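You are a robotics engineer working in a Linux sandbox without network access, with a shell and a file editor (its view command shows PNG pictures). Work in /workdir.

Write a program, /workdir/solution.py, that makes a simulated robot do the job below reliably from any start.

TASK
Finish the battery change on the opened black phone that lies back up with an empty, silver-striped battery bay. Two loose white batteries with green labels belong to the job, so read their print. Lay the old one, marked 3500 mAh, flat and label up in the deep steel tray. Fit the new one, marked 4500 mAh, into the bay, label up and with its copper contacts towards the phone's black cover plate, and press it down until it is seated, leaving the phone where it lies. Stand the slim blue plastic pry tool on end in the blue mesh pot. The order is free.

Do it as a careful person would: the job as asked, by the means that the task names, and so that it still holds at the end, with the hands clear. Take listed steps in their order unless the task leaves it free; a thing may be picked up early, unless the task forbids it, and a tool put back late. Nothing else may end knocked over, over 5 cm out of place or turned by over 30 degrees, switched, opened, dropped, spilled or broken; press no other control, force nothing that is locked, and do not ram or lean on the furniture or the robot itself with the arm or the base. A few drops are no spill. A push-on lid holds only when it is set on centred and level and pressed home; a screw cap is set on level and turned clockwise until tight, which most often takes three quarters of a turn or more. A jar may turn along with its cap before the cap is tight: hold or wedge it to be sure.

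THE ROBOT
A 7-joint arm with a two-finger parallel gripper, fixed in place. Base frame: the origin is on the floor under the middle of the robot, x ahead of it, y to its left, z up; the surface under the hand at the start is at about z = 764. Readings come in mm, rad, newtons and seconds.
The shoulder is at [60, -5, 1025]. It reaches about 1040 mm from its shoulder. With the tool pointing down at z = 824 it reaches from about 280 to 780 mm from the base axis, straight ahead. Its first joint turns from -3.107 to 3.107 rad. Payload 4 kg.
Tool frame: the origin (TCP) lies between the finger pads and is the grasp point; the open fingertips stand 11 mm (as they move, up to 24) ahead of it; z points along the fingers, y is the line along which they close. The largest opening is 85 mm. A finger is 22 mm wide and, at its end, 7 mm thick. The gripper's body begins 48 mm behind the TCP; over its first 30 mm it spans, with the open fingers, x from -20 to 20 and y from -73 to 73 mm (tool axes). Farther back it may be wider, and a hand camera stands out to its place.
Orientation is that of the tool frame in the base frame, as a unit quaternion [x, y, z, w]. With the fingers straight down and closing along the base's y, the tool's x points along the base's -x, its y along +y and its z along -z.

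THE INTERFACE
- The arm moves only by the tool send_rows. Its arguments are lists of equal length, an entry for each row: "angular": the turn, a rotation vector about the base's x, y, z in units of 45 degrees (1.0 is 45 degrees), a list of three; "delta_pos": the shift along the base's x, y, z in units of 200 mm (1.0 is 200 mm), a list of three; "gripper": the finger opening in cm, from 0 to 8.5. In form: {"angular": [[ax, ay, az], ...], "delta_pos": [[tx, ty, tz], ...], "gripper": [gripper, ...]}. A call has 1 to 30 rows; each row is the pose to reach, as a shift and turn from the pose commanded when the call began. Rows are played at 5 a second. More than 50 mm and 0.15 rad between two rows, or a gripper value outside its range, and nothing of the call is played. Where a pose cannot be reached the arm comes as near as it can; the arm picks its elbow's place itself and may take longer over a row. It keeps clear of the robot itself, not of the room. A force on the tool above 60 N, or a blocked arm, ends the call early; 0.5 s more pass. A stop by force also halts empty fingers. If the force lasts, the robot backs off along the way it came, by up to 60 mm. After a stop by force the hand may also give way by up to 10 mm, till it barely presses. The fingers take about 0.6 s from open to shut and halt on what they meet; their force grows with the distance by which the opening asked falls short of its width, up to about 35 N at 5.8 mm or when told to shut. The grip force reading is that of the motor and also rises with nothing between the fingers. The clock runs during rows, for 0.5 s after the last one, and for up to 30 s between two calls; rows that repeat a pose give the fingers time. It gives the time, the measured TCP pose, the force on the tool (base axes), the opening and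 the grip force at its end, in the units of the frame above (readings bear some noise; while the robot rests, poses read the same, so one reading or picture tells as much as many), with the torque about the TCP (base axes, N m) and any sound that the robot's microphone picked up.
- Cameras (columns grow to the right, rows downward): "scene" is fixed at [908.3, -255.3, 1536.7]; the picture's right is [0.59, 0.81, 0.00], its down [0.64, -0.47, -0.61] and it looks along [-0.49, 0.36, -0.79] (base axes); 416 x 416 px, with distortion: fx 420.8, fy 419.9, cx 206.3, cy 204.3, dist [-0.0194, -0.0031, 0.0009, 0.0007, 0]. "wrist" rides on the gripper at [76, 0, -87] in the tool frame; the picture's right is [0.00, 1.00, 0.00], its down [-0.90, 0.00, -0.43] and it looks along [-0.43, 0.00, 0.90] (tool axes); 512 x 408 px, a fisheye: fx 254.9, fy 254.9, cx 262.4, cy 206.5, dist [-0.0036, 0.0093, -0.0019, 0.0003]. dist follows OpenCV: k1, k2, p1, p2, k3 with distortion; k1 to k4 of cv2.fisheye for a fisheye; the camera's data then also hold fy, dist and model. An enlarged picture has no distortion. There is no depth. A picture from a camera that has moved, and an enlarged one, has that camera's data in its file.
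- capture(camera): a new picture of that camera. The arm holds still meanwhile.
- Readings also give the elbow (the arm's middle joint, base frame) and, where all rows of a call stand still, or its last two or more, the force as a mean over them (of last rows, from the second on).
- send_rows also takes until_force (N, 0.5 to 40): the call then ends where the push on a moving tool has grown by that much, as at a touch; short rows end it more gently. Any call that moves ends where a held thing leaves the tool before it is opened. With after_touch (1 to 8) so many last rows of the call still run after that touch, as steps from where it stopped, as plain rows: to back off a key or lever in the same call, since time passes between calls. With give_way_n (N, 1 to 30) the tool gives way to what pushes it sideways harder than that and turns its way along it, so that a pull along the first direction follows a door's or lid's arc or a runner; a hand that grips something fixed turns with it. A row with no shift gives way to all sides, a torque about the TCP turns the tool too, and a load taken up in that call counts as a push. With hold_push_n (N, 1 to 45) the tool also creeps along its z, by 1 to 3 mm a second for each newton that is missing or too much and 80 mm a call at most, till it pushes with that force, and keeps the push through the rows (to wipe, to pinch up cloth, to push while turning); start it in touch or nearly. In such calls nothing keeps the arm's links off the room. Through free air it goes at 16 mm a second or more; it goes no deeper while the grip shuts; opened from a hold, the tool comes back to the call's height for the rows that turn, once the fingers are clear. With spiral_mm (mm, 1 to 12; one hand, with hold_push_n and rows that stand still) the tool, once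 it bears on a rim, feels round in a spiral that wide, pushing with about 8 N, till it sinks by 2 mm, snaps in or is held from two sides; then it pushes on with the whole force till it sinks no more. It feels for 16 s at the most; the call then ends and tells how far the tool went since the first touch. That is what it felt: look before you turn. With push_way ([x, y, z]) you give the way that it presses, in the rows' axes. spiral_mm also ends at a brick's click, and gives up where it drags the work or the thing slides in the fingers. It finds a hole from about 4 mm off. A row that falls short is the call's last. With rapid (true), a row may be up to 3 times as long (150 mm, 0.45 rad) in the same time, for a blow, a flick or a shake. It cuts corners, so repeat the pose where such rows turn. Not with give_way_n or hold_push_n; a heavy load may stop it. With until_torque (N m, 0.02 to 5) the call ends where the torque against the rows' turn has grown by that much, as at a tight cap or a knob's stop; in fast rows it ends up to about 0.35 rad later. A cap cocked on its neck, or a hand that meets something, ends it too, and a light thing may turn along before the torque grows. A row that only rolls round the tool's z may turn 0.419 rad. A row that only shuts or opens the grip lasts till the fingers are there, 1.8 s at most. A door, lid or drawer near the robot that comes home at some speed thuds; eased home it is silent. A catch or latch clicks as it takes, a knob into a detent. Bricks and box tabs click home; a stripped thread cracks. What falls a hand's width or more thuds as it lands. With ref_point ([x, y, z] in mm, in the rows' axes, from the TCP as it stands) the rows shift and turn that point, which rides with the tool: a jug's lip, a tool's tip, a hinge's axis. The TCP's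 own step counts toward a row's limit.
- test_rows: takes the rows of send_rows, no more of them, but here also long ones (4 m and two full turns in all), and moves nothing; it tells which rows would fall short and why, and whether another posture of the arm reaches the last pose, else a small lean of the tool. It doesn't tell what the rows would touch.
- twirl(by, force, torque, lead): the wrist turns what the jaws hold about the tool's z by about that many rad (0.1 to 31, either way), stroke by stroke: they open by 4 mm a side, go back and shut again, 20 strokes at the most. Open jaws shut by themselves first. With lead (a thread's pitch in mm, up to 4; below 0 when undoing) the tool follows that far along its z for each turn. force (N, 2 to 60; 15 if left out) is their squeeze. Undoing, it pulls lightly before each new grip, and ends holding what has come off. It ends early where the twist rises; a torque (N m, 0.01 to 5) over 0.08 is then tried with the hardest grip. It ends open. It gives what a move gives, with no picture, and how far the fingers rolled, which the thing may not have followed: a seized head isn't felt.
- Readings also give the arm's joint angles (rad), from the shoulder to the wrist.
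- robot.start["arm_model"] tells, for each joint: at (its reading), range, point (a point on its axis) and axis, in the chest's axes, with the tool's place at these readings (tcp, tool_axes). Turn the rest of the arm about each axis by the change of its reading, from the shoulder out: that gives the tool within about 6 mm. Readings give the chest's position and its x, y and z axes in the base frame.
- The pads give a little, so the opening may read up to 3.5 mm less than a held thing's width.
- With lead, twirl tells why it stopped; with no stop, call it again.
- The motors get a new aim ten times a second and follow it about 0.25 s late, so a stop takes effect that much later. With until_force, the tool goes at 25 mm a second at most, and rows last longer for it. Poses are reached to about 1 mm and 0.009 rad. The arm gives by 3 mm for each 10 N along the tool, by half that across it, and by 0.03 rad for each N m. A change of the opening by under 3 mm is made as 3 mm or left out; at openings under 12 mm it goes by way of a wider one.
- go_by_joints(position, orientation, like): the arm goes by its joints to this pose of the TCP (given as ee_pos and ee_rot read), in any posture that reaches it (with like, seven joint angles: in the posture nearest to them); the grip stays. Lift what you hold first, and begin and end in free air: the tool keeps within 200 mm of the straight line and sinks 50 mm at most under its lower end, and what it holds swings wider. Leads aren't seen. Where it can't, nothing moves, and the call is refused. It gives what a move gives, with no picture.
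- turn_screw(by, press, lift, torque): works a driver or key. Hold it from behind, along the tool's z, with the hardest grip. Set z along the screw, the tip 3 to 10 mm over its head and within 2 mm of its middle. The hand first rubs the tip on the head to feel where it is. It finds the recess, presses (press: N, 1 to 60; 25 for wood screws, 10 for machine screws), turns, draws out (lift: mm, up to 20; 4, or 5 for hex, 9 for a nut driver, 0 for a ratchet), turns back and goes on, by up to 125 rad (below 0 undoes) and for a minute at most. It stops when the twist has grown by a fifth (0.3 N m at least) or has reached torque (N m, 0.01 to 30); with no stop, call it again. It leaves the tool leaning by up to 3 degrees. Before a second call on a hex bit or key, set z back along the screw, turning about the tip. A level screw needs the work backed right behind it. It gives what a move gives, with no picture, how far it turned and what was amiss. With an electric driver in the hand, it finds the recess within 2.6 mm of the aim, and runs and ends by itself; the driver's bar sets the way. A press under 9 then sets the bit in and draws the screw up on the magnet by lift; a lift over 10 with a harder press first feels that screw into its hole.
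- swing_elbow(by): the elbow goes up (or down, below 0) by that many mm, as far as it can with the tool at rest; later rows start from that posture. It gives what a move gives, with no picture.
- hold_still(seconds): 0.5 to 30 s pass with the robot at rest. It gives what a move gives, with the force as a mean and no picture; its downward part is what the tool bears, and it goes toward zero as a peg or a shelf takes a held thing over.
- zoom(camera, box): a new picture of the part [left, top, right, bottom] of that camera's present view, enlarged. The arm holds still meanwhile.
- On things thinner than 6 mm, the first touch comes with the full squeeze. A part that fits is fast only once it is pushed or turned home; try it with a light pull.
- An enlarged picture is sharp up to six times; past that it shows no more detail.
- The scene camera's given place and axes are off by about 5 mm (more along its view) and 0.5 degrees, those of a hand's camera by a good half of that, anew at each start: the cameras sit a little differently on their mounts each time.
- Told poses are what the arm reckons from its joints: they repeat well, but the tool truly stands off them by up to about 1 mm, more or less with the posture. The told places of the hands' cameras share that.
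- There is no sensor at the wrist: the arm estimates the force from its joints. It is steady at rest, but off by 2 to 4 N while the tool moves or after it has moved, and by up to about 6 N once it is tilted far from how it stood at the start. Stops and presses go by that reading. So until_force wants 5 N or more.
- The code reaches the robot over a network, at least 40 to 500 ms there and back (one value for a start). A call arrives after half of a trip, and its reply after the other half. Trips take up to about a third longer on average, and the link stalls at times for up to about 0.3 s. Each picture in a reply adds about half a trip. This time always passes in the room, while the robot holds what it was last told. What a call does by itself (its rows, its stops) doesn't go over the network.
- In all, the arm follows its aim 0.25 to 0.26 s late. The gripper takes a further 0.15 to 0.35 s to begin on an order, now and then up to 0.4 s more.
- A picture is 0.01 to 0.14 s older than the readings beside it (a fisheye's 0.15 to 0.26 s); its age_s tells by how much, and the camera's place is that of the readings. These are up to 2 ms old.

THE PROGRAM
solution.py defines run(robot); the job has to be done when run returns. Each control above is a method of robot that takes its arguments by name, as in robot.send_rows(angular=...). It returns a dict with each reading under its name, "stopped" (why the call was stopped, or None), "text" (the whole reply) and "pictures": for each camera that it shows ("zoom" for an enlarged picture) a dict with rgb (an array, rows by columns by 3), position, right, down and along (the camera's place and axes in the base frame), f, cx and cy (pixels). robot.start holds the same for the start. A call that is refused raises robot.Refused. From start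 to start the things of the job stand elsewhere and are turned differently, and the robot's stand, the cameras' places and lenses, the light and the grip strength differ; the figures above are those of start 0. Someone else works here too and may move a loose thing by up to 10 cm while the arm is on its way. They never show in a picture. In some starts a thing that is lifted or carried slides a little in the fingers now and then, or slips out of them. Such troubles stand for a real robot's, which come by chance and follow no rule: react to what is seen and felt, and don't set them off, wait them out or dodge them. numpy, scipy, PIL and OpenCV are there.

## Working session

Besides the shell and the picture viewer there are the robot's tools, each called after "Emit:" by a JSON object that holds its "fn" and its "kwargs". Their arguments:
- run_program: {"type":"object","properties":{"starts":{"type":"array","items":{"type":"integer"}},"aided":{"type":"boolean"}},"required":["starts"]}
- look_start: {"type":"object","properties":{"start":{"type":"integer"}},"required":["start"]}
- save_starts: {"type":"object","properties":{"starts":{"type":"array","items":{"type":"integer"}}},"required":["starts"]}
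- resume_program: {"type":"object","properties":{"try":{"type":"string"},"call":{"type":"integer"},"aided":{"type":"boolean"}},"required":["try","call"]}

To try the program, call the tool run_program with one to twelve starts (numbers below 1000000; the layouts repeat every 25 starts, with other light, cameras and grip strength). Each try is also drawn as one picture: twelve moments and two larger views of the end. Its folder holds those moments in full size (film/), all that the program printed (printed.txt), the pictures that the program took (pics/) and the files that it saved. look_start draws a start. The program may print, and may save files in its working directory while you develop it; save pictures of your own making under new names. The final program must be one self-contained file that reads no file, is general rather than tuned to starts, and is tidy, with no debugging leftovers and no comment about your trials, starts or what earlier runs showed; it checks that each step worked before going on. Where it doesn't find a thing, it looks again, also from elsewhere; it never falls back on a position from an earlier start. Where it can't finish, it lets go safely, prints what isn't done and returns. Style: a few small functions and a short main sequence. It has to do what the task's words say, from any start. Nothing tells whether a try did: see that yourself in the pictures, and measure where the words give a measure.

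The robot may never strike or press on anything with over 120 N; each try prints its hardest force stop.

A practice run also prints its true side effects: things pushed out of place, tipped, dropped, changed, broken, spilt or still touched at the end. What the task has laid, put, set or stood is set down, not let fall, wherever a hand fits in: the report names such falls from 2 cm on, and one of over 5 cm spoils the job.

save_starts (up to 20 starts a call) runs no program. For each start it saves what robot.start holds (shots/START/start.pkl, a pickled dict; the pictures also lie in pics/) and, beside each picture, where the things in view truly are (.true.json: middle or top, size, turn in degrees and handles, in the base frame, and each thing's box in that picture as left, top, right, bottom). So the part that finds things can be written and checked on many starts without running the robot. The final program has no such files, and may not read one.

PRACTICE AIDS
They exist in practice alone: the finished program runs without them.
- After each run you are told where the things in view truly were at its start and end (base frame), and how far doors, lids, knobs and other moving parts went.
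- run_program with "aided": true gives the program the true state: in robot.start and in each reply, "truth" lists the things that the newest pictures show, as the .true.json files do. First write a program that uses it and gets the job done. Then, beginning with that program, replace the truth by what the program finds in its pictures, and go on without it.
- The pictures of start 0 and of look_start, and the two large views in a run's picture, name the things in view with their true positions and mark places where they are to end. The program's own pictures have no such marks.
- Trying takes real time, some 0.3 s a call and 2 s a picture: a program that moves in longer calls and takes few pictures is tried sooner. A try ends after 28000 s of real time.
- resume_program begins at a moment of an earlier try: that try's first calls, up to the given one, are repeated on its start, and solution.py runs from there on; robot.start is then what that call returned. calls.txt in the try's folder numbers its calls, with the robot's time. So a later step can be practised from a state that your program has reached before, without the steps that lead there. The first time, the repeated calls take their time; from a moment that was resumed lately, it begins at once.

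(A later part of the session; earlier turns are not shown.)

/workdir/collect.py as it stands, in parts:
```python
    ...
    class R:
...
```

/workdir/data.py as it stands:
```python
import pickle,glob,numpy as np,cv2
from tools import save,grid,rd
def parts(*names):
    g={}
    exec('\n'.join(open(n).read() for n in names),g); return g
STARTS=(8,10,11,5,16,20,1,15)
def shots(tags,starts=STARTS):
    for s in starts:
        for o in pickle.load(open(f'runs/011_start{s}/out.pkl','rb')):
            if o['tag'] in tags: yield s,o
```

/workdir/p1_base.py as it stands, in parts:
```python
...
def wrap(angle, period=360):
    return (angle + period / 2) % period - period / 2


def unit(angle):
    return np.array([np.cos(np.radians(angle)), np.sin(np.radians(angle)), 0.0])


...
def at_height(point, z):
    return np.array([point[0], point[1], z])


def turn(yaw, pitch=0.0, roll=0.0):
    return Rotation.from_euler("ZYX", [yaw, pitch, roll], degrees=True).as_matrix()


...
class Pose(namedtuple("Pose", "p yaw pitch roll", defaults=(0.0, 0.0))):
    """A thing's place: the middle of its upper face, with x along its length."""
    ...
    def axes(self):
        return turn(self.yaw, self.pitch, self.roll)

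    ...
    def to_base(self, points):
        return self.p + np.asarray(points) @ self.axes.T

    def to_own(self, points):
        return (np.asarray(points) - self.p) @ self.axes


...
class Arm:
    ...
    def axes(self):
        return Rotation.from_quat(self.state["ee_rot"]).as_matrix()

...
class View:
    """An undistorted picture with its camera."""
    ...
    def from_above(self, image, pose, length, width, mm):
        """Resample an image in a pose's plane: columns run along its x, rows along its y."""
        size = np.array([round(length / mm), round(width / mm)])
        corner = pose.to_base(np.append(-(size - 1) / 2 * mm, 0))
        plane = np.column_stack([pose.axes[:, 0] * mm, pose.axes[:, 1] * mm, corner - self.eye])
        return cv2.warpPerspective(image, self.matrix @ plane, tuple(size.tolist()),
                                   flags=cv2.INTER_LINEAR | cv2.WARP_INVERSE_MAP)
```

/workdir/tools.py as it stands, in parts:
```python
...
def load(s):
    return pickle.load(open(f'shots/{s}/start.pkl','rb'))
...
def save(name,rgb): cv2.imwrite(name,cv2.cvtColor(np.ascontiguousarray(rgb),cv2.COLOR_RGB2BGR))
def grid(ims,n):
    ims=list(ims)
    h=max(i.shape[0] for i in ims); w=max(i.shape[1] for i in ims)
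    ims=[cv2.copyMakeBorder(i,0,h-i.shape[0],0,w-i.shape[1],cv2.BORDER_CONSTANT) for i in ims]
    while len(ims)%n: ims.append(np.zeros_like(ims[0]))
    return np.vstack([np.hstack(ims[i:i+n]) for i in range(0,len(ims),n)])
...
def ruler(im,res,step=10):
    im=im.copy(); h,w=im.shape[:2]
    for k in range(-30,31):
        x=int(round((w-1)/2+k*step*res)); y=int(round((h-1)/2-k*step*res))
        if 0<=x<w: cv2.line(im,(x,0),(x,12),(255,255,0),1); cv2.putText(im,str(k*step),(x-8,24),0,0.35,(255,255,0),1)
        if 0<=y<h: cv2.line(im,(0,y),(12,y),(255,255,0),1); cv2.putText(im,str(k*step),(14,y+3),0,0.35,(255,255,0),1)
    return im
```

View /workdir/view/a.png

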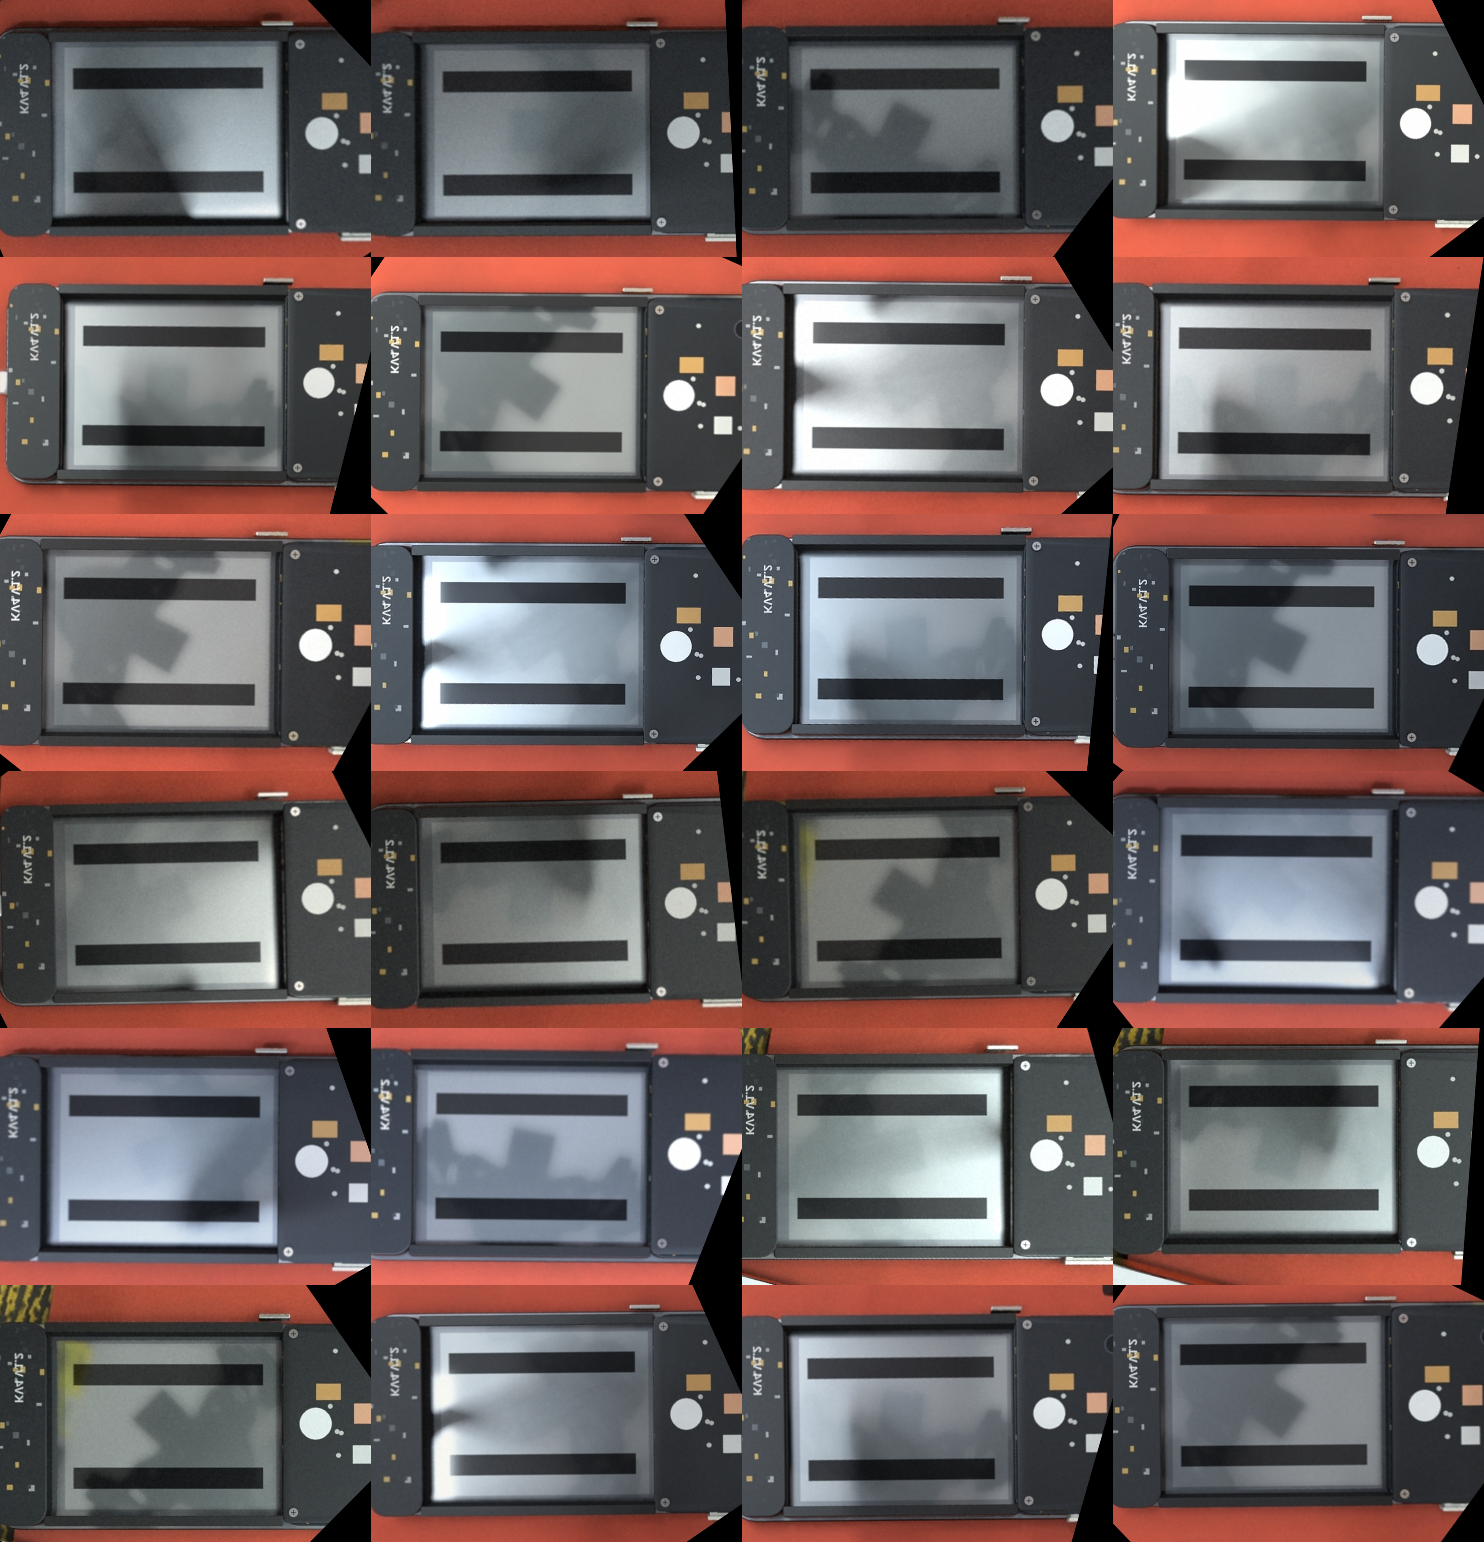

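```bash
cd /workdir && cat > p2_vision.py <<'E'


# ---------------------------------------------------------------- what the things look like

def whiteness(rgb):
    return rgb.min(2)


def brightness(rgb):
    return rgb.max(2)


def blueness(rgb):
    return np.maximum(rgb[..., 2] - rgb[..., :2].max(2), 0)


def cyanness(rgb):
    return np.maximum(rgb[..., 1:].min(2) - rgb[..., 0], 0)


def outline(length, width, x=0.0, y=0.0, z=0.0, corner=0.0, dark=False, side=0.0):
    """Edge points of a rounded rectangle: place, the way the shade rises, and the height of a like-shaded side."""
    rows = []
    for angle, out, along in (0, length, width), (90, width, length), (180, length, width), (270, width, length):
        normal, tangent, half = unit(angle), unit(angle + 90), along / 2 - corner
        count = int(np.ceil(half / 1.5))
        rows += [(out / 2 * normal + half * (2 * i + 1 - count) / count * tangent, normal) for i in range(count)]
        if corner:
            pivot = (out / 2 - corner) * normal + half * tangent
            rows += [(pivot + corner * unit(angle + a), unit(angle + a)) for a in (15, 45, 75)]
    return np.array([[*(p + [x, y, z]), *(n if dark else -n), side] for p, n in rows])


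# size: length, width and height; period: the turn after which it looks the same; sure: share of edges to be seen
Kind = namedtuple("Kind", "size period shade sure edges")

BATTERY = Kind((76, 60, 4), 360, whiteness, 0.6, np.vstack([
    outline(70.5, 59.5, x=2.65), outline(10.6, 36.1, x=-14.2, dark=True)]))
BAY = Kind((80, 62, 7), 360, brightness, 0.7, np.vstack([
    outline(66, 7.3, y=18.1, z=-4.5, dark=True), outline(66, 7.3, y=-18.1, z=-4.5, dark=True),
    outline(11, 11, x=53, corner=5.5)]))
TRAY = Kind((130, 100, 30), 180, whiteness, 0.6, outline(130, 100, corner=12))
POT = Kind((74, 74, 85), 90, cyanness, 0.6, np.vstack([
    outline(73.5, 73.5, corner=12), outline(63, 63, corner=7, dark=True)]))
PRY = Kind((87, 8, 6), 180, blueness, 0.7, outline(87, 8, side=6))


# ---------------------------------------------------------------- finding things in a picture

def candidates(view, kind, top, middle, span, count):
    """Rough poses in a square of the bench where the picture's edges run like those of the thing."""
    mm, plane = 2.0, Pose(at_height(middle, top), 0.0)
    image = cv2.GaussianBlur(np.log(kind.shade(view.rgb) + 20), (0, 0), 1.0)
    image = cv2.GaussianBlur(view.from_above(image, plane, span, span, mm), (0, 0), 0.8)
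    slope = np.dstack(np.gradient(image)[::-1])
    slope /= np.linalg.norm(slope, axis=2, keepdims=True) + 0.04
    half = int(np.linalg.norm(kind.edges[:, :2], axis=1).max() / mm) + 1
    slope = cv2.copyMakeBorder(slope, half, half, half, half, cv2.BORDER_CONSTANT)
    yaws, scores = np.arange(0, kind.period, 5.0), []
    for yaw in yaws:
        pattern = np.zeros((2 * half + 1, 2 * half + 1, 2), np.float32)
        columns, rows = np.round(kind.edges[:, :3] @ turn(yaw)[:2].T / mm).astype(int).T + half
        pattern[rows, columns] = kind.edges[:, 3:6] @ turn(yaw)[:2].T
        scores.append(cv2.matchTemplate(slope, pattern, cv2.TM_CCORR))
    best, best_yaw = np.max(scores, 0), yaws[np.argmax(scores, 0)]
    for _ in range(count):
        row, column = np.unravel_index(best.argmax(), best.shape)
        offset = (np.array([column, row]) - (len(best) - 1) / 2) * mm
        yield Pose(plane.p + np.append(offset, 0), best_yaw[row, column])
        cv2.circle(best, (int(column), int(row)), 10, -1e3, -1)


def trace_edges(view, image, points, normals, reach):
    """For each edge point, the pixel nearby where the shade rises most steeply, and whether the rise is clear."""
    steps = np.arange(-reach - 1, reach + 1.01, 0.2)
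    pixels = view.pixels(points[:, None] + normals[:, None] * steps[:, None]).astype(np.float32)
    values = cv2.remap(image, pixels, None, cv2.INTER_LINEAR, borderValue=np.nan)
    values = cv2.GaussianBlur(values, (9, 1), 2)
    rise = np.nan_to_num(np.gradient(values, axis=1))
    peak = 5 + (rise * (1 - 0.3 * (steps / reach) ** 2))[:, 5:-5].argmax(1)
    index = np.arange(len(points))
    before, at, after = (rise[index, peak + k] for k in (-1, 0, 1))
    offset = steps[peak] + 0.2 * np.clip((after - before) / np.maximum(4 * at - 2 * (before + after), 1e-6), -1, 1)
    clear = values[index, peak + 5] + 10 > 1.15 * (values[index, peak - 5] + 10)
    return view.pixels(points + normals * offset[:, None]), clear


def fit(view, kind, pose, free=4):
    """Refine a pose on the picture's edges; gives it with the share of edges seen where they belong.

    So many of x, y, yaw, z, pitch and roll are free; the others are held near what they were.
    """
    image = cv2.GaussianBlur(kind.shade(view.rgb), (0, 0), 0.7)
    points, normals = kind.edges[:, :3].copy(), kind.edges[:, 3:6]
    points[:, 2] -= kind.edges[:, 6] * (np.sum((pose.to_own(view.eye) - points) * normals, 1) < 0)
    first = values = np.array([*pose.p[:2], pose.yaw, pose.p[2], pose.pitch, pose.roll])
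    hold = np.where(np.arange(6) < free, 0.01, 10.0)

    def posed(v):
        return Pose(v[[0, 1, 3]], v[2], v[4], v[5])

    def gaps(v):
        eye, own_rays = posed(v).to_own(view.eye), rays @ posed(v).axes
        met = eye + own_rays * (points[:, 2:] - eye[2]) / own_rays[:, 2:]
        return np.sum((met - points) * normals, 1)

    for reach in 4.0, 3.0, 2.0, 1.2:
        pose = posed(values)
        pixels, clear = trace_edges(view, image, pose.to_base(points), normals @ pose.axes.T, reach)
        rays = view.rays(pixels)
        values = least_squares(lambda v: np.r_[gaps(v)[clear], hold * (v - first)], values,
                               loss="cauchy", f_scale=reach / 5, max_nfev=25).x
    return posed(values), np.mean(clear & (np.abs(gaps(values)) < 0.7))
E
cat > t1.py <<'E'
from data import *
import time,sys
g=parts('p1_base.py','p2_vision.py'); globals().update(g)
np.set_printoptions(suppress=True,precision=1)
K={'old':(BATTERY,'old 3500 mAh battery',90,0),'new':(BATTERY,'new 4500 mAh battery',90,0),'phone':(BAY,'smartphone',90,-18),'tray':(TRAY,'steel wash tray',0,0),'pot':(POT,'mesh tool pot',0,0),'pry':(PRY,'pry tool',90,0)}
def tp(o,k):
    kind,name,dy,dx=K[k]; t=o['T'].get(name)
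    if t is None: return None
    return Pose(at_height(t['centre'],t['foot_top_z'][1])+dx*unit(t['yaw']+dy),t['yaw']+dy)
if __name__=='__main__':
  for k in K:
    print(k)
    for s,o in shots((k,)):
        kind=K[k][0]; v=View(o['pic']); T=tp(o,k); t0=time.time()
        res=[fit(v,kind,c) for c in candidates(v,kind,T.p[2],T.p,400,3)]
        print(s,' | '.join(f"{P.p-T.p} {wrap(P.yaw-T.yaw,kind.period):.1f} q{q:.2f}" for P,q in res),f'{time.time()-t0:.1f}s')
E
python t1.py
```

```text
old
8 [-1.6 -0.2 -1.5] 0.3 q1.00 | [18.8 20.4 -1.5] -179.8 q0.51 | [100.4 -32.6  -1.5] 174.4 q0.26 0.4s
10 [-0.3 -3.1 -8.1] 0.5 q1.00 | [20.  17.5 -8.2] -179.6 q0.52 | [-138.   -21.9  -13.6] -89.6 q0.35 0.4s
11 [ 0.3  1.  -0.5] 0.5 q1.00 | [20.6 21.7 -0.6] -179.6 q0.53 | [  12.3 -100.3   -0.1] 83.9 q0.30 0.4s
5 [-2.5 -2.5 -6.2] 0.3 q1.00 | [17.9 18.1 -6.4] -179.8 q0.54 | [-22.5 -22.7  -5.9] -179.7 q0.52 0.4s
16 [-1.4 -3.2 -5.5] -0.5 q1.00 | [19.2 17.1 -5.7] 179.4 q0.51 | [-21.7 -23.1  -5.4] 179.5 q0.50 0.4s
20 [1.2 0.4 0.9] 0.1 q1.00 | [21.6 20.8  0.9] -180.0 q0.52 | [ -62.6 -147.9   -0.6] 99.2 q0.37 0.3s
1 [ 2.6  2.6 -2. ] -0.0 q1.00 | [23.  23.1 -2.3] 179.9 q0.56 | [-17.5 -17.5  -1.9] -179.9 q0.52 0.4s
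15 [-0.3  1.6 -4.2] -0.5 q1.00 | [20.4 21.9 -4.3] 179.4 q0.51 | [-127.5  -10.7   12.9] -90.5 q0.33 0.4s
new
8 [-1.   1.  -1.7] 0.3 q1.00 | [-139.3    5.6  -19.5] -175.0 q0.45 | [14.  16.2 -2.3] -179.8 q0.53 0.4s
10 [-1.6 -2.9 -8.1] 0.5 q1.00 | [-112.4   13.8   12.1] -179.5 q0.50 | [13.4 12.4 -8.6] -179.7 q0.51 0.4s
11 [1.4 1.3 0.9] 0.5 q1.00 | [-102.5   42.4   -1. ] 175.6 q0.56 | [16.4 16.7  0.4] -179.6 q0.54 0.3s
5 [-3.2 -1.8 -6. ] 0.3 q1.00 | [15.  16.6 -6.5] -179.7 q0.40 | [-128.9   21.1   -8. ] -179.6 q0.47 0.4s
16 [-2.4 -1.9 -5.2] -0.5 q1.00 | [-89.1  41.8   0.6] -11.1 q0.56 | [-22.7 -21.9  -5.2] 179.7 q0.52 0.4s
20 [1.1 0.8 1.2] 0.1 q1.00 | [20.9 19.8 -9.3] -180.0 q0.40 | [-19.1 -19.4   0.5] -179.8 q0.50 0.4s
1 [ 3.1  1.6 -2.1] -0.0 q1.00 | [18.1 16.7 -2.8] 179.9 q0.52 | [-65.7  46.8   6.9] -15.1 q0.55 0.4s
15 [ 0.2  1.  -4.3] -0.5 q1.00 | [-128.7   21.8   -6.2] -0.3 q0.55 | [15.4 16.  -4.9] 179.4 q0.55 0.3s
phone
8 [-1.9  1.3 -0.3] -0.3 q0.93 | [-16.3  13.5  -0.3] 179.7 q0.59 | [ 11.8 -10.3  -0.2] -0.3 q0.64 0.4s
10 [ 0.  -2.6 -6.2] 0.4 q0.91 | [13.8 11.3 -6.1] -179.5 q0.61 | [-26.3  39.   18.4] -5.7 q0.38 0.4s
11 [1.6 1.5 2.5] 0.6 q0.91 | [16.5 14.3  2.4] -179.4 q0.61 | [-28.7  41.5  16. ] 0.3 q0.48 0.4s
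5 [-1.7 -0.6 -2.9] 0.3 q0.91 | [12.  13.2 -3.1] -179.7 q0.61 | [-27.5  40.2  21.4] -5.9 q0.38 0.4s
16 [-1.8 -3.2 -3.6] -1.0 q0.93 | [-17.3 -13.7  -3.5] 179.0 q0.59 | [14.6  7.9 -3.5] -1.0 q0.63 0.4s
20 [1.7 1.2 2.5] 0.4 q0.93 | [-13.8  12.3   2.5] -179.6 q0.59 | [ 24.7 -15.1   2.6] 0.6 q0.56 0.4s
1 [3.4 1.8 0.2] -0.0 q0.91 | [-12.9  -7.6   0.1] 180.0 q0.59 | [29.1 16.6  0.1] 180.0 q0.56 0.4s
15 [ 1.2  1.8 -2.4] -0.6 q0.92 | [15.2 15.6 -2.4] 179.5 q0.61 | [-23.8  43.4  23.8] -6.7 q0.39 0.4s
tray
8 [-2.2 -0.4 -3.9] 0.1 q0.97 | [ -39.3 -115.7    6.6] 2.6 q0.28 | [-24.3   2.6  -8.5] -89.8 q0.49 0.3s
11 [ 0.7  0.9 -1.7] 0.8 q0.98 | [-120.    47.5   -0.8] 42.1 q0.17 | [ -54.4 -109.2   12.4] 60.6 q0.15 0.3s
5 [-2.9 -2.1 -7.9] 0.7 q0.97 | [ -60.7 -120.6   -5.6] 88.7 q0.21 | [-120.3   40.6    3.3] 70.2 q0.17 0.3s
16 [-1.1 -3.  -8. ] -1.0 q0.96 | [ -40.7 -111.7    0.7] -36.9 q0.23 | [-121.6   43.8   -9. ] -68.9 q0.20 0.3s
20 [ 0.3  1.3 -1.4] -0.2 q1.00 | [-108.3   51.1   13.7] 7.2 q0.18 | [ -61.9 -112.1   -0.6] 25.7 q0.15 0.3s
1 [ 2.5  3.3 -3.3] 0.0 q0.77 | [ -37.9 -115.5   -1.7] -8.8 q0.24 | [-135.    27.6   -9.7] -33.4 q0.21 0.3s
15 [-0.   0.6 -6.6] -0.6 q0.93 | [28.1 28.4 -5.1] -0.5 q0.43 | [ -24.  -126.5   -6.5] 88.9 q0.29 0.3s
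pot
8 [-0.1  0.7  1.4] 0.3 q0.75 | [-15.1 -14.5   1.3] 0.7 q0.28 | [-39.7  62.3   2. ] 13.8 q0.19 0.2s
10 [-2.  -2.5 -5. ] 0.5 q0.74 | [-15.4  10.6  -5. ] 1.0 q0.26 | [-16.3 -17.1  -5. ] 1.1 q0.30 0.2s
11 [ 2.5 -0.3  4.9] 0.6 q0.82 | [-10.9  12.4   5. ] 0.8 q0.27 | [-12.  -15.1   3.6] 0.6 q0.27 0.2s
5 [-1.8 -1.2 -1.2] 0.5 q0.82 | [-17.6  14.4  -1.6] 0.4 q0.24 | [-19.1 -18.4  -2.2] 0.7 q0.23 0.2s
16 [-1.1 -1.9 -1.9] -0.5 q0.81 | [-38.8  72.  -39.4] -2.9 q0.37 | [-16.9  13.8  -2.1] 0.2 q0.24 0.2s
20 [1.4 0.4 3.5] -0.0 q0.84 | [-9.6 11.2  3.5] 0.4 q0.28 | [-13.7 -14.5   2.9] 0.1 q0.29 0.2s
1 [4.4 0.1 1.9] 0.1 q0.84 | [-11.2 -15.3   1.4] -0.0 q0.28 | [ 3.2 20.9 -0.9] -0.5 q0.24 0.2s
15 [2.  0.7 0.3] -0.8 q0.86 | [-17.3 -13.5  -1.1] -0.8 q0.28 | [16.7 12.3 -1.1] -0.6 q0.34 0.2s
pry
8 [  0.5  -3.  -35.3] 0.0 q0.95 | [ 15.7 -11.4 -34.8] 0.0 q0.73 | [-20.4   8.4 -37.2] -0.1 q0.81 0.2s
10 [-13.  -10.8 -56.2] 0.6 q0.95 | [ 40.  -74.1 -45.6] -10.7 q0.70 | [  6.3  18.  -55. ] 0.4 q0.75 0.2s
11 [ -5.1  11.5 -50.1] 0.5 q0.95 | [  29.9 -106.   -25.2] -48.9 q0.58 | [ -6.   20.5 -50.3] 0.5 q0.83 0.2s
5 [-2.6 -1.7 -9.8] 0.4 q0.56 | [-20.2 -11.3 -44.1] 0.5 q0.83 | [ 15.1  13.7 -43.9] 0.3 q0.70 0.2s
16 [-12.5   3.8 -49.8] -1.1 q0.95 | [  9.4 -20.2 -48.3] -0.9 q0.75 | [-19.2  11.3 -49.8] -1.1 q0.81 0.2s
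20 [  0.5   8.4 -41.4] -0.0 q0.95 | [ 34.3 -42.9  12.3] -11.4 q0.48 | [  8.   20.8 -41.3] -0.0 q0.75 0.2s
1 [ -5.7  -2.9 -43.6] -0.2 q0.95 | [ 16.6 -56.7  27.5] 4.0 q0.48 | [-12.5  -9.4 -43.4] -0.2 q0.83 0.2s
15 [ 1.3  1.1 -9.3] -0.7 q0.55 | [-17.6   7.7 -37.8] -0.7 q0.80 | [ 22.2  -8.9 -38.6] -0.6 q0.69 0.2s
```

```bash
cd /workdir && cat > t2.py <<'E'
from t1 import *
err={}
for s,o in shots(('old2','new2')):
    k=o['tag'][:3]; v=View(o['pic']); T=tp(o,k); P,q=fit(v,BATTERY,T); P,q=fit(v,BATTERY,P)
    err.setdefault(s,[]).append((P.p-T.p)@o['axes'])
for s in err: print(s,np.array(err[s]).ravel()); err[s]=np.mean(err[s],0)
ims=[]
for s,o in shots(('pry',)):
    v=View(o['pic'],o['axes']@err[s]); T=tp(o,'pry')
    ims.append(v.from_above(v.rgb,T,110,30,0.15).astype(np.uint8))
    print(o['T']['pry tool'], T.to_own(v.eye)) if s==8 else print(T.to_own(v.eye))
from tools import ruler
ims=[ruler(i,1/0.15,5) for i in ims]
save('view/a.png',grid(ims,2))
import pickle; pickle.dump(err,open('err.pkl','wb'))
E
python t2.py
```

```text
8 [-1.6 -0.6  1.9 -0.9 -1.1  2.5]
10 [-2.2  2.5  8.6 -2.3  2.6  8.3]
11 [ 1.6 -0.3 -0.9  1.4 -1.1 -0.3]
5 [-3.4  1.4  6.3 -3.5  1.6  5.9]
16 [-2.8  2.5  6.  -2.6  1.9  5.8]
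20 [ 1.   0.3 -0.   1.  -0.5 -0.6]
1 [ 3.4 -1.   2.1  3.2 -0.7  2.4]
15 [ 0.6 -1.3  4.4  0.2 -0.7  4.3]
{'name': 'pry tool', 'centre': [672.0, 74.0, 770.0], 'size': [8.0, 87.0, 6.0], 'yaw': 61.0, 'tilt': 0, 'foot_top_z': [767.0, 773.0]} [-22.8 -15.6 218.6]
[-19.2  21.1 225.9]
[ -3.6 -24.5 215.8]
[ 28.  -11.5 222.4]
[-17.1 -22.1 222.9]
[ 11.  -23.1 217.6]
[ 17.  -15.7 219.1]
[ 22.7  12.7 222.2]
```

View /workdir/view/a.png

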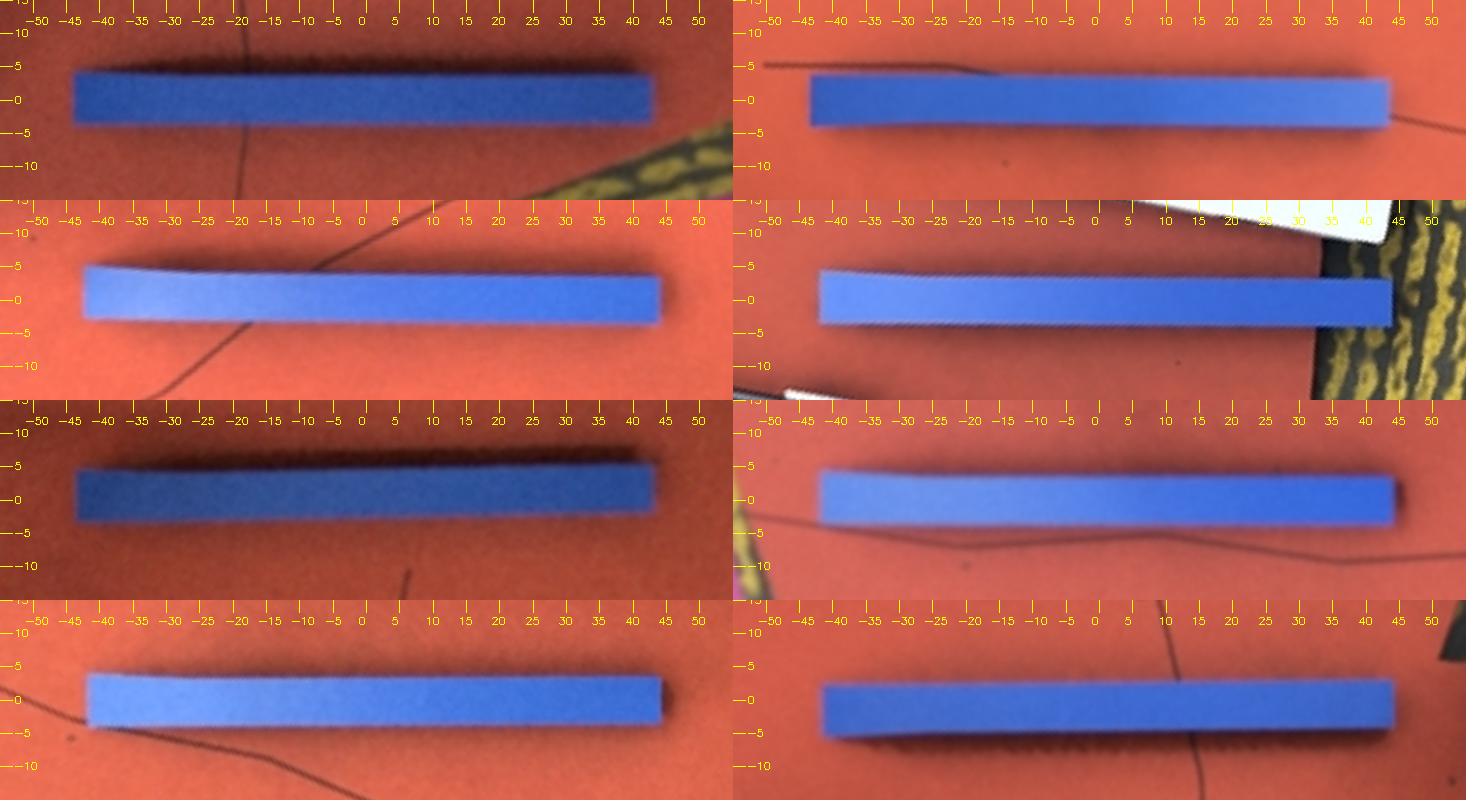

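```bash
cd /workdir && cat > t3.py <<'E'
from t1 import *
import pickle
np.set_printoptions(suppress=True,precision=2)
err=pickle.load(open('err.pkl','rb'))
def gapsof(v,kind,P):
    im=cv2.GaussianBlur(kind.shade(v.rgb),(0,0),0.7)
    pts,n=kind.edges[:,:3].copy(),kind.edges[:,3:6]
    pts[:,2]-=kind.edges[:,6]*(np.sum((P.to_own(v.eye)-pts)*n,1)<0)
    px,cl=trace_edges(v,im,P.to_base(pts),n@P.axes.T,2.0)
    r=v.rays(px)@P.axes; e=P.to_own(v.eye); met=e+r*(pts[:,2:]-e[2])/r[:,2:]
    return np.where(cl,np.sum((met-pts)*n,1),np.nan)
def report(kind,G):
    G=np.nanmedian(G,0); E=kind.edges; i=0
    while i<len(E):
        j=i
        while j<len(E) and np.allclose(E[j,3:6],E[i,3:6]): j+=1
        print('  ',E[i:j,:3].mean(0),E[i,3:5],j-i,'%.2f'%np.nanmedian(G[i:j])); i=j
if __name__=='__main__':
  G=[]
  for s in STARTS:
    rows=[]
    for s,o in shots(('bay','phone'),(s,)):
        v=View(o['pic']); T=tp(o,'phone'); c=next(candidates(v,BAY,T.p[2],T.p,100,1)); P,q=fit(v,BAY,c)
        rows.append((P.p,o['axes'],P.yaw-T.yaw)); 
        if o['tag']=='bay': G.append(gapsof(v,BAY,P))
    A=np.vstack([np.c_[np.eye(2),R[:2,:2]] for p,R,y in rows[1:]]); b=np.concatenate([p[:2] for p,R,y in rows[1:]])
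    x=np.linalg.lstsq(A,b,rcond=None)[0]
    print(s,'own',T.to_own(np.r_[x[:2],774])[:2],'cam',x[2:],'bat',err[s],'res',np.abs(A@x-b).max().round(2),'z',np.array([774-p[2] for p,R,y in rows]),'yaw',wrap(np.array([y for p,R,y in rows])))
  report(BAY,G)
E
python t3.py 2>&1 | grep -v Warn
```

```text
8 own [1.11 0.94] cam [ 0.18 -0.84] bat [-1.23 -0.84  2.21] res 0.15 z [ 0.27 -0.53 -0.09  0.11] yaw [-0.27 -0.27 -0.29 -0.27]
10 own [ 0.99 -0.12] cam [-2.08  3.03] bat [-2.22  2.55  8.47] res 0.05 z [6.19 6.19 6.37 6.21] yaw [0.43 0.48 0.44 0.4 ]
11 own [-0.13  0.62] cam [ 2.18 -0.37] bat [ 1.53 -0.69 -0.64] res 0.06 z [-2.45 -2.19 -2.06 -2.36] yaw [0.55 0.58 0.57 0.52]
5 own [1.27 0.2 ] cam [-2.56  0.89] bat [-3.44  1.47  6.07] res 0.12 z [2.95 3.52 3.15 3.21] yaw [0.29 0.24 0.19 0.28]
16 own [0.99 0.59] cam [-1.45  0.84] bat [-2.67  2.24  5.89] res 0.05 z [3.56 3.93 3.13 3.73] yaw [-1.02 -1.07 -1.2  -1.  ]
20 own [-0.04  0.19] cam [ 0.8  -0.65] bat [ 1.01 -0.07 -0.32] res 0.12 z [-2.5  -1.44 -1.54 -1.7 ] yaw [0.44 0.43 0.45 0.57]
1 own [0.12 0.53] cam [ 4.21 -1.65] bat [ 3.29 -0.87  2.28] res 0.09 z [-0.15 -0.12 -0.44 -0.18] yaw [-0.04 -0.06 -0.09 -0.01]
15 own [ 0.38 -0.37] cam [ 1.51 -1.5 ] bat [ 0.44 -1.    4.39] res 0.09 z [2.4  2.58 2.37 2.78] yaw [-0.56 -0.57 -0.54 -0.56]
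   [33.  18.1 -4.5] [1. 0.] 3 0.12
   [ 0.   21.75 -4.5 ] [0. 1.] 22 0.02
   [-33.   18.1  -4.5] [-1.  0.] 3 0.05
   [ 0.   14.45 -4.5 ] [-0. -1.] 22 0.03
   [ 33.  -18.1  -4.5] [1. 0.] 3 0.13
   [  0.   -14.45  -4.5 ] [0. 1.] 22 0.03
   [-33.  -18.1  -4.5] [-1.  0.] 3 0.04
   [  0.   -21.75  -4.5 ] [-0. -1.] 22 0.01
   [58.31  1.42  0.  ] [-0.97 -0.26] 1 1.83
   [56.89  3.89  0.  ] [-0.71 -0.71] 1 1.51
   [54.42  5.31  0.  ] [-0.26 -0.97] 1 0.85
   [51.58  5.31  0.  ] [ 0.26 -0.97] 1 -0.12
   [49.11  3.89  0.  ] [ 0.71 -0.71] 1 -1.12
   [47.69  1.42  0.  ] [ 0.97 -0.26] 1 -1.81
   [47.69 -1.42  0.  ] [0.97 0.26] 1 -1.79
   [49.11 -3.89  0.  ] [0.71 0.71] 1 -1.15
   [51.58 -5.31  0.  ] [0.26 0.97] 1 -0.15
   [54.42 -5.31  0.  ] [-0.26  0.97] 1 0.83
   [56.89 -3.89  0.  ] [-0.71  0.71] 1 1.51
   [58.31 -1.42  0.  ] [-0.97  0.26] 1 1.82
```

```bash
cd /workdir && sed -i 's/outline(66, 7.3, y=18.1/outline(65.8, 7.25, y=18.1/; s/outline(66, 7.3, y=-18.1/outline(65.8, 7.25, y=-18.1/; s/x=53, corner=5.5/x=51.2, corner=5.5/; s/outline(87, 8, side=6)/outline(85.6, 6.5, side=5)/' p2_vision.py && cat > t4.py <<'E'
from t3 import *
cam={}
for s in STARTS:
    rows=[]
    for s,o in shots(('bay',),(s,)):
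        v=View(o['pic']); T=tp(o,'phone'); c=next(candidates(v,BAY,T.p[2],T.p,100,1)); P,q=fit(v,BAY,c); rows.append((P.p,o['axes']))
    A=np.vstack([np.c_[np.eye(2),R[:2,:2]] for p,R in rows]); b=np.concatenate([p[:2] for p,R in rows])
    x=np.linalg.lstsq(A,b,rcond=None)[0]; cam[s]=np.r_[x[2:],774-np.mean([p[2] for p,R in rows])]
pickle.dump(cam,open('cam.pkl','wb'))
for k in K:
    kind=K[k][0]; G=[]; near=[]; far=[]
    for s,o in shots((k,'survey')):
        v=View(o['pic'],o['axes']@cam[s]); T=tp(o,k)
        if T is None: continue
        px=v.pixels(T.p)
        if (px<60).any() or (px>450).any(): continue
        c=next(candidates(v,kind,T.p[2],T.p,60,1)); P,q=fit(v,kind,c,3 if k=='pry' else 4)
        (far if o['tag']=='survey' else near).append([*T.to_own(P.p),q,np.linalg.norm(v.eye-T.p)])
        if o['tag']!='survey': G.append(gapsof(v,kind,P))
    print(k,'near',np.mean(near,0),np.std(near,0),'minq',np.min(near,0)[3]); print('   far',np.median(far,0),np.std(far,0),np.sort(np.array(far)[:,3]))
    if k in('old','pot','tray','pry'): report(kind,G)
E
python t4.py 2>&1 | grep -v -i Warn
```

```text
  G=np.nanmedian(G,0); E=kind.edges; i=0
  print('  ',E[i:j,:3].mean(0),E[i,3:5],j-i,'%.2f'%np.nanmedian(G[i:j])); i=j
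old near [ -0.87   0.02  -2.02   1.   224.65] [0.64 0.67 0.64 0.   2.85] minq 1.0
   far [ -0.86  -0.39   0.02   1.   481.88] [ 1.83  1.41  1.9   0.   21.03] [0.99 1.   1.   1.   1.   1.   1.   1.   1.   1.   1.   1.   1.   1.  ]
   [37.9  0.   0. ] [-1. -0.] 20 -0.07
   [ 2.65 29.75  0.  ] [-0. -1.] 24 0.04
   [-32.6   0.    0. ] [ 1. -0.] 20 -0.03
   [  2.65 -29.75   0.  ] [0. 1.] 24 0.06
   [-8.9 -0.   0. ] [1. 0.] 13 -0.09
   [-14.2   18.05   0.  ] [0. 1.] 4 -0.10
   [-19.5   0.    0. ] [-1.  0.] 13 -0.04
   [-14.2  -18.05   0.  ] [-0. -1.] 4 0.01
new near [ -0.62   0.35  -1.79   1.   221.25] [0.64 0.43 0.64 0.   2.8 ] minq 1.0
   far [ -0.39   0.08  -1.16   1.   502.79] [ 2.08  1.22  1.77  0.   18.15] [1. 1. 1. 1. 1. 1. 1. 1. 1. 1. 1.]
phone near [ -3.47   0.35   0.24   0.86 219.55] [4.   0.76 0.46 0.13 4.03] minq 0.7053571428571429
   far [  0.85   0.47   0.07   1.   476.58] [ 1.89  1.39  1.38  0.06 21.63] [0.77 0.89 0.9  0.92 0.92 0.99 1.   1.   1.   1.   1.   1.   1.   1.
 1.   1.   1.  ]
tray near [ -7.29  10.07  -1.03   0.32 218.02] [ 8.2  28.06  6.24  0.13  2.42] minq 0.16176470588235295
   far [ -0.     3.58  -2.25   0.24 462.18] [16.42 26.8  15.37  0.13 28.81] [0.03 0.13 0.17 0.18 0.18 0.19 0.2  0.21 0.21 0.24 0.27 0.27 0.31 0.32
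 0.33 0.42 0.43 0.5  0.54]
   [65.  0.  0.] [-1. -0.] 26 0.00
   [64.59 41.11  0.  ] [-0.97 -0.26] 1 -0.28
   [61.49 46.49  0.  ] [-0.71 -0.71] 1 -1.51
   [56.11 49.59  0.  ] [-0.26 -0.97] 1 -1.90
   [ 0. 50.  0.] [-0. -1.] 36 0.06
   [-56.11  49.59   0.  ] [ 0.26 -0.97] 1 nan
   [-61.49  46.49   0.  ] [ 0.71 -0.71] 1 nan
   [-64.59  41.11   0.  ] [ 0.97 -0.26] 1 -0.21
   [-65.   0.   0.] [ 1. -0.] 26 0.01
   [-64.59 -41.11   0.  ] [0.97 0.26] 1 -0.71
   [-61.49 -46.49   0.  ] [0.71 0.71] 1 0.52
   [-56.11 -49.59   0.  ] [0.26 0.97] 1 -0.12
   [ -0. -50.   0.] [0. 1.] 36 0.14
   [ 56.11 -49.59   0.  ] [-0.26  0.97] 1 nan
   [ 61.49 -46.49   0.  ] [-0.71  0.71] 1 1.50
   [ 64.59 -41.11   0.  ] [-0.97  0.26] 1 0.65
pot near [  0.38   0.01   1.84   0.81 190.59] [0.55 0.58 0.56 0.04 2.95] minq 0.74375
   far [ -1.72  -2.81   3.64   0.82 401.48] [ 1.96  2.06  0.99  0.09 16.39] [0.65 0.76 0.79 0.86 0.88 0.9 ]
   [36.75  0.    0.  ] [-1. -0.] 17 -0.10
   [36.34 27.86  0.  ] [-0.97 -0.26] 1 0.29
   [33.24 33.24  0.  ] [-0.71 -0.71] 1 0.34
   [27.86 36.34  0.  ] [-0.26 -0.97] 1 0.20
   [ 0.   36.75  0.  ] [-0. -1.] 17 0.03
   [-27.86  36.34   0.  ] [ 0.26 -0.97] 1 0.22
   [-33.24  33.24   0.  ] [ 0.71 -0.71] 1 0.47
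   [-36.34  27.86   0.  ] [ 0.97 -0.26] 1 0.17
   [-36.75   0.     0.  ] [ 1. -0.] 17 0.04
   [-36.34 -27.86   0.  ] [0.97 0.26] 1 0.48
   [-33.24 -33.24   0.  ] [0.71 0.71] 1 0.73
   [-27.86 -36.34   0.  ] [0.26 0.97] 1 0.66
   [ -0.   -36.75   0.  ] [0. 1.] 17 0.33
   [ 27.86 -36.34   0.  ] [-0.26  0.97] 1 0.31
   [ 33.24 -33.24   0.  ] [-0.71  0.71] 1 0.51
   [ 36.34 -27.86   0.  ] [-0.97  0.26] 1 0.35
   [31.5  0.   0. ] [1. 0.] 17 -1.40
   [31.26 26.31  0.  ] [0.97 0.26] 1 -0.38
   [29.45 29.45  0.  ] [0.71 0.71] 1 0.44
   [26.31 31.26  0.  ] [0.26 0.97] 1 -1.29
   [ 0.  31.5  0. ] [0. 1.] 17 0.59
   [-26.31  31.26   0.  ] [-0.26  0.97] 1 0.01
   [-29.45  29.45   0.  ] [-0.71  0.71] 1 0.51
   [-31.26  26.31   0.  ] [-0.97  0.26] 1 0.35
   [-31.5   0.    0. ] [-1.  0.] 17 0.50
   [-31.26 -26.31   0.  ] [-0.97 -0.26] 1 0.35
   [-29.45 -29.45   0.  ] [-0.71 -0.71] 1 0.11
   [-26.31 -31.26   0.  ] [-0.26 -0.97] 1 0.03
   [ -0.  -31.5   0. ] [-0. -1.] 17 0.34
   [ 26.31 -31.26   0.  ] [ 0.26 -0.97] 1 0.40
   [ 29.45 -29.45   0.  ] [ 0.71 -0.71] 1 0.26
   [ 31.26 -26.31   0.  ] [ 0.97 -0.26] 1 0.36
pry near [  1.4    0.18  -0.     0.96 219.9 ] [2.95 0.37 0.   0.05 3.05] minq 0.828125
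   far [ -0.79   0.65  -0.     0.94 472.69] [ 1.89  1.19  0.    0.09 15.22] [0.69 0.72 0.91 0.91 0.92 0.92 0.94 0.94 0.94 0.94 0.95 1.   1.   1.  ]
   [42.8  0.   0. ] [-1. -0.] 3 0.13
   [-0.    3.25  0.  ] [-0. -1.] 29 -0.08
   [-42.8   0.    0. ] [ 1. -0.] 3 0.16
   [ 0.   -3.25  0.  ] [0. 1.] 29 -0.07
```

```bash
cd /workdir && python - <<'E'
s=open('p2_vision.py').read()
old=s[s.index("    mm, plane = 2.0"):s.index("    yaws, scores")]
new='''    mm, plane = 2.0, Pose(at_height(middle, top), 0.0)
    half = int(np.linalg.norm(kind.edges[:, :2], axis=1).max() / mm) + 1
    span += 2 * half * mm
    image = cv2.GaussianBlur(np.log(kind.shade(view.rgb) + 20), (0, 0), 1.0)
    image = cv2.GaussianBlur(view.from_above(image, plane, span, span, mm), (0, 0), 0.8)
    slope = np.dstack(np.gradient(image)[::-1])
    slope /= np.linalg.norm(slope, axis=2, keepdims=True) + 0.04
'''
s=s.replace(old,new)
s=s.replace("outline(73.5, 73.5, corner=12), outline(63, 63, corner=7, dark=True)","outline(74, 74, corner=13), outline(64.6, 64.6, corner=8, dark=True)").replace("outline(85.6, 6.5, side=5)","outline(85.4, 6.6, side=5)")
open('p2_vision.py','w').write(s)
E
python t4.py 2>&1 | grep -v -i Warn | grep -A1 near
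cat > t5.py <<'E'
from t1 import *
from tools import ruler
ims=[]; av={'old':[],'new':[]}
for s,o in shots(('old2','new2')):
    k=o['tag'][:3]; v=View(o['pic']); T=tp(o,k); P,q=fit(v,BATTERY,T); P,q=fit(v,BATTERY,P)
    D=Pose(P.to_base([-14.25,13.85,0]),P.yaw-90)
    im=v.from_above(v.rgb,D,10,10,0.04)[::-1]; av[k].append(im); ims.append(im.astype(np.uint8))
ims=[ruler(cv2.resize(np.mean(av[k],0).astype(np.uint8),(500,500)),50,1) for k in av]+[cv2.resize(grid(ims,4),(500,500))]
save('view/a.png',grid(ims,3))
E
python t5.py
```

```text
old near [ -0.87   0.02  -2.02   1.   224.65] [0.64 0.67 0.64 0.   2.85] minq 1.0
   far [ -0.88  -0.39   0.02   1.   481.88] [ 1.83  1.41  1.88  0.   21.03] [0.99 1.   1.   1.   1.   1.   1.   1.   1.   1.   1.   1.   1.   1.  ]
--
new near [ -0.62   0.35  -1.79   1.   221.25] [0.64 0.43 0.64 0.   2.8 ] minq 1.0
   far [ -0.39   0.08  -1.16   1.   502.79] [ 2.08  1.22  1.77  0.   18.15] [1. 1. 1. 1. 1. 1. 1. 1. 1. 1. 1.]
phone near [  0.75   0.35   0.31   1.   219.55] [0.72 0.74 0.41 0.   4.03] minq 1.0
   far [  1.45   0.47   0.02   1.   476.58] [ 1.84  1.39  1.36  0.   21.63] [0.99 1.   1.   1.   1.   1.   1.   1.   1.   1.   1.   1.   1.   1.
--
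tray near [ -0.03  -0.08  -4.05   0.94 218.02] [0.75 1.2  0.51 0.07 2.42] minq 0.7720588235294118
   far [  0.19  -0.3   -2.05   0.99 462.18] [ 1.18  1.38  1.74  0.06 28.81] [0.74 0.93 0.94 0.95 0.96 0.96 0.99 0.99 0.99 0.99 0.99 0.99 0.99 0.99
--
pot near [  0.24  -0.14   0.08   0.87 190.59] [0.39 0.51 0.33 0.02 2.95] minq 0.8461538461538461
   far [ -0.36  -0.93  -1.23   0.79 401.48] [ 0.98  1.49  0.16  0.04 16.39] [0.74 0.76 0.78 0.81 0.83 0.86]
--
pry near [  0.49   0.17  -0.     0.99 219.9 ] [0.64 0.36 0.   0.02 3.05] minq 0.953125
   far [ -0.42   0.58  -0.     0.91 472.69] [ 1.65  1.19  0.    0.1  15.22] [0.62 0.77 0.81 0.89 0.91 0.91 0.91 0.91 0.92 0.94 0.94 1.   1.   1.  ]
```

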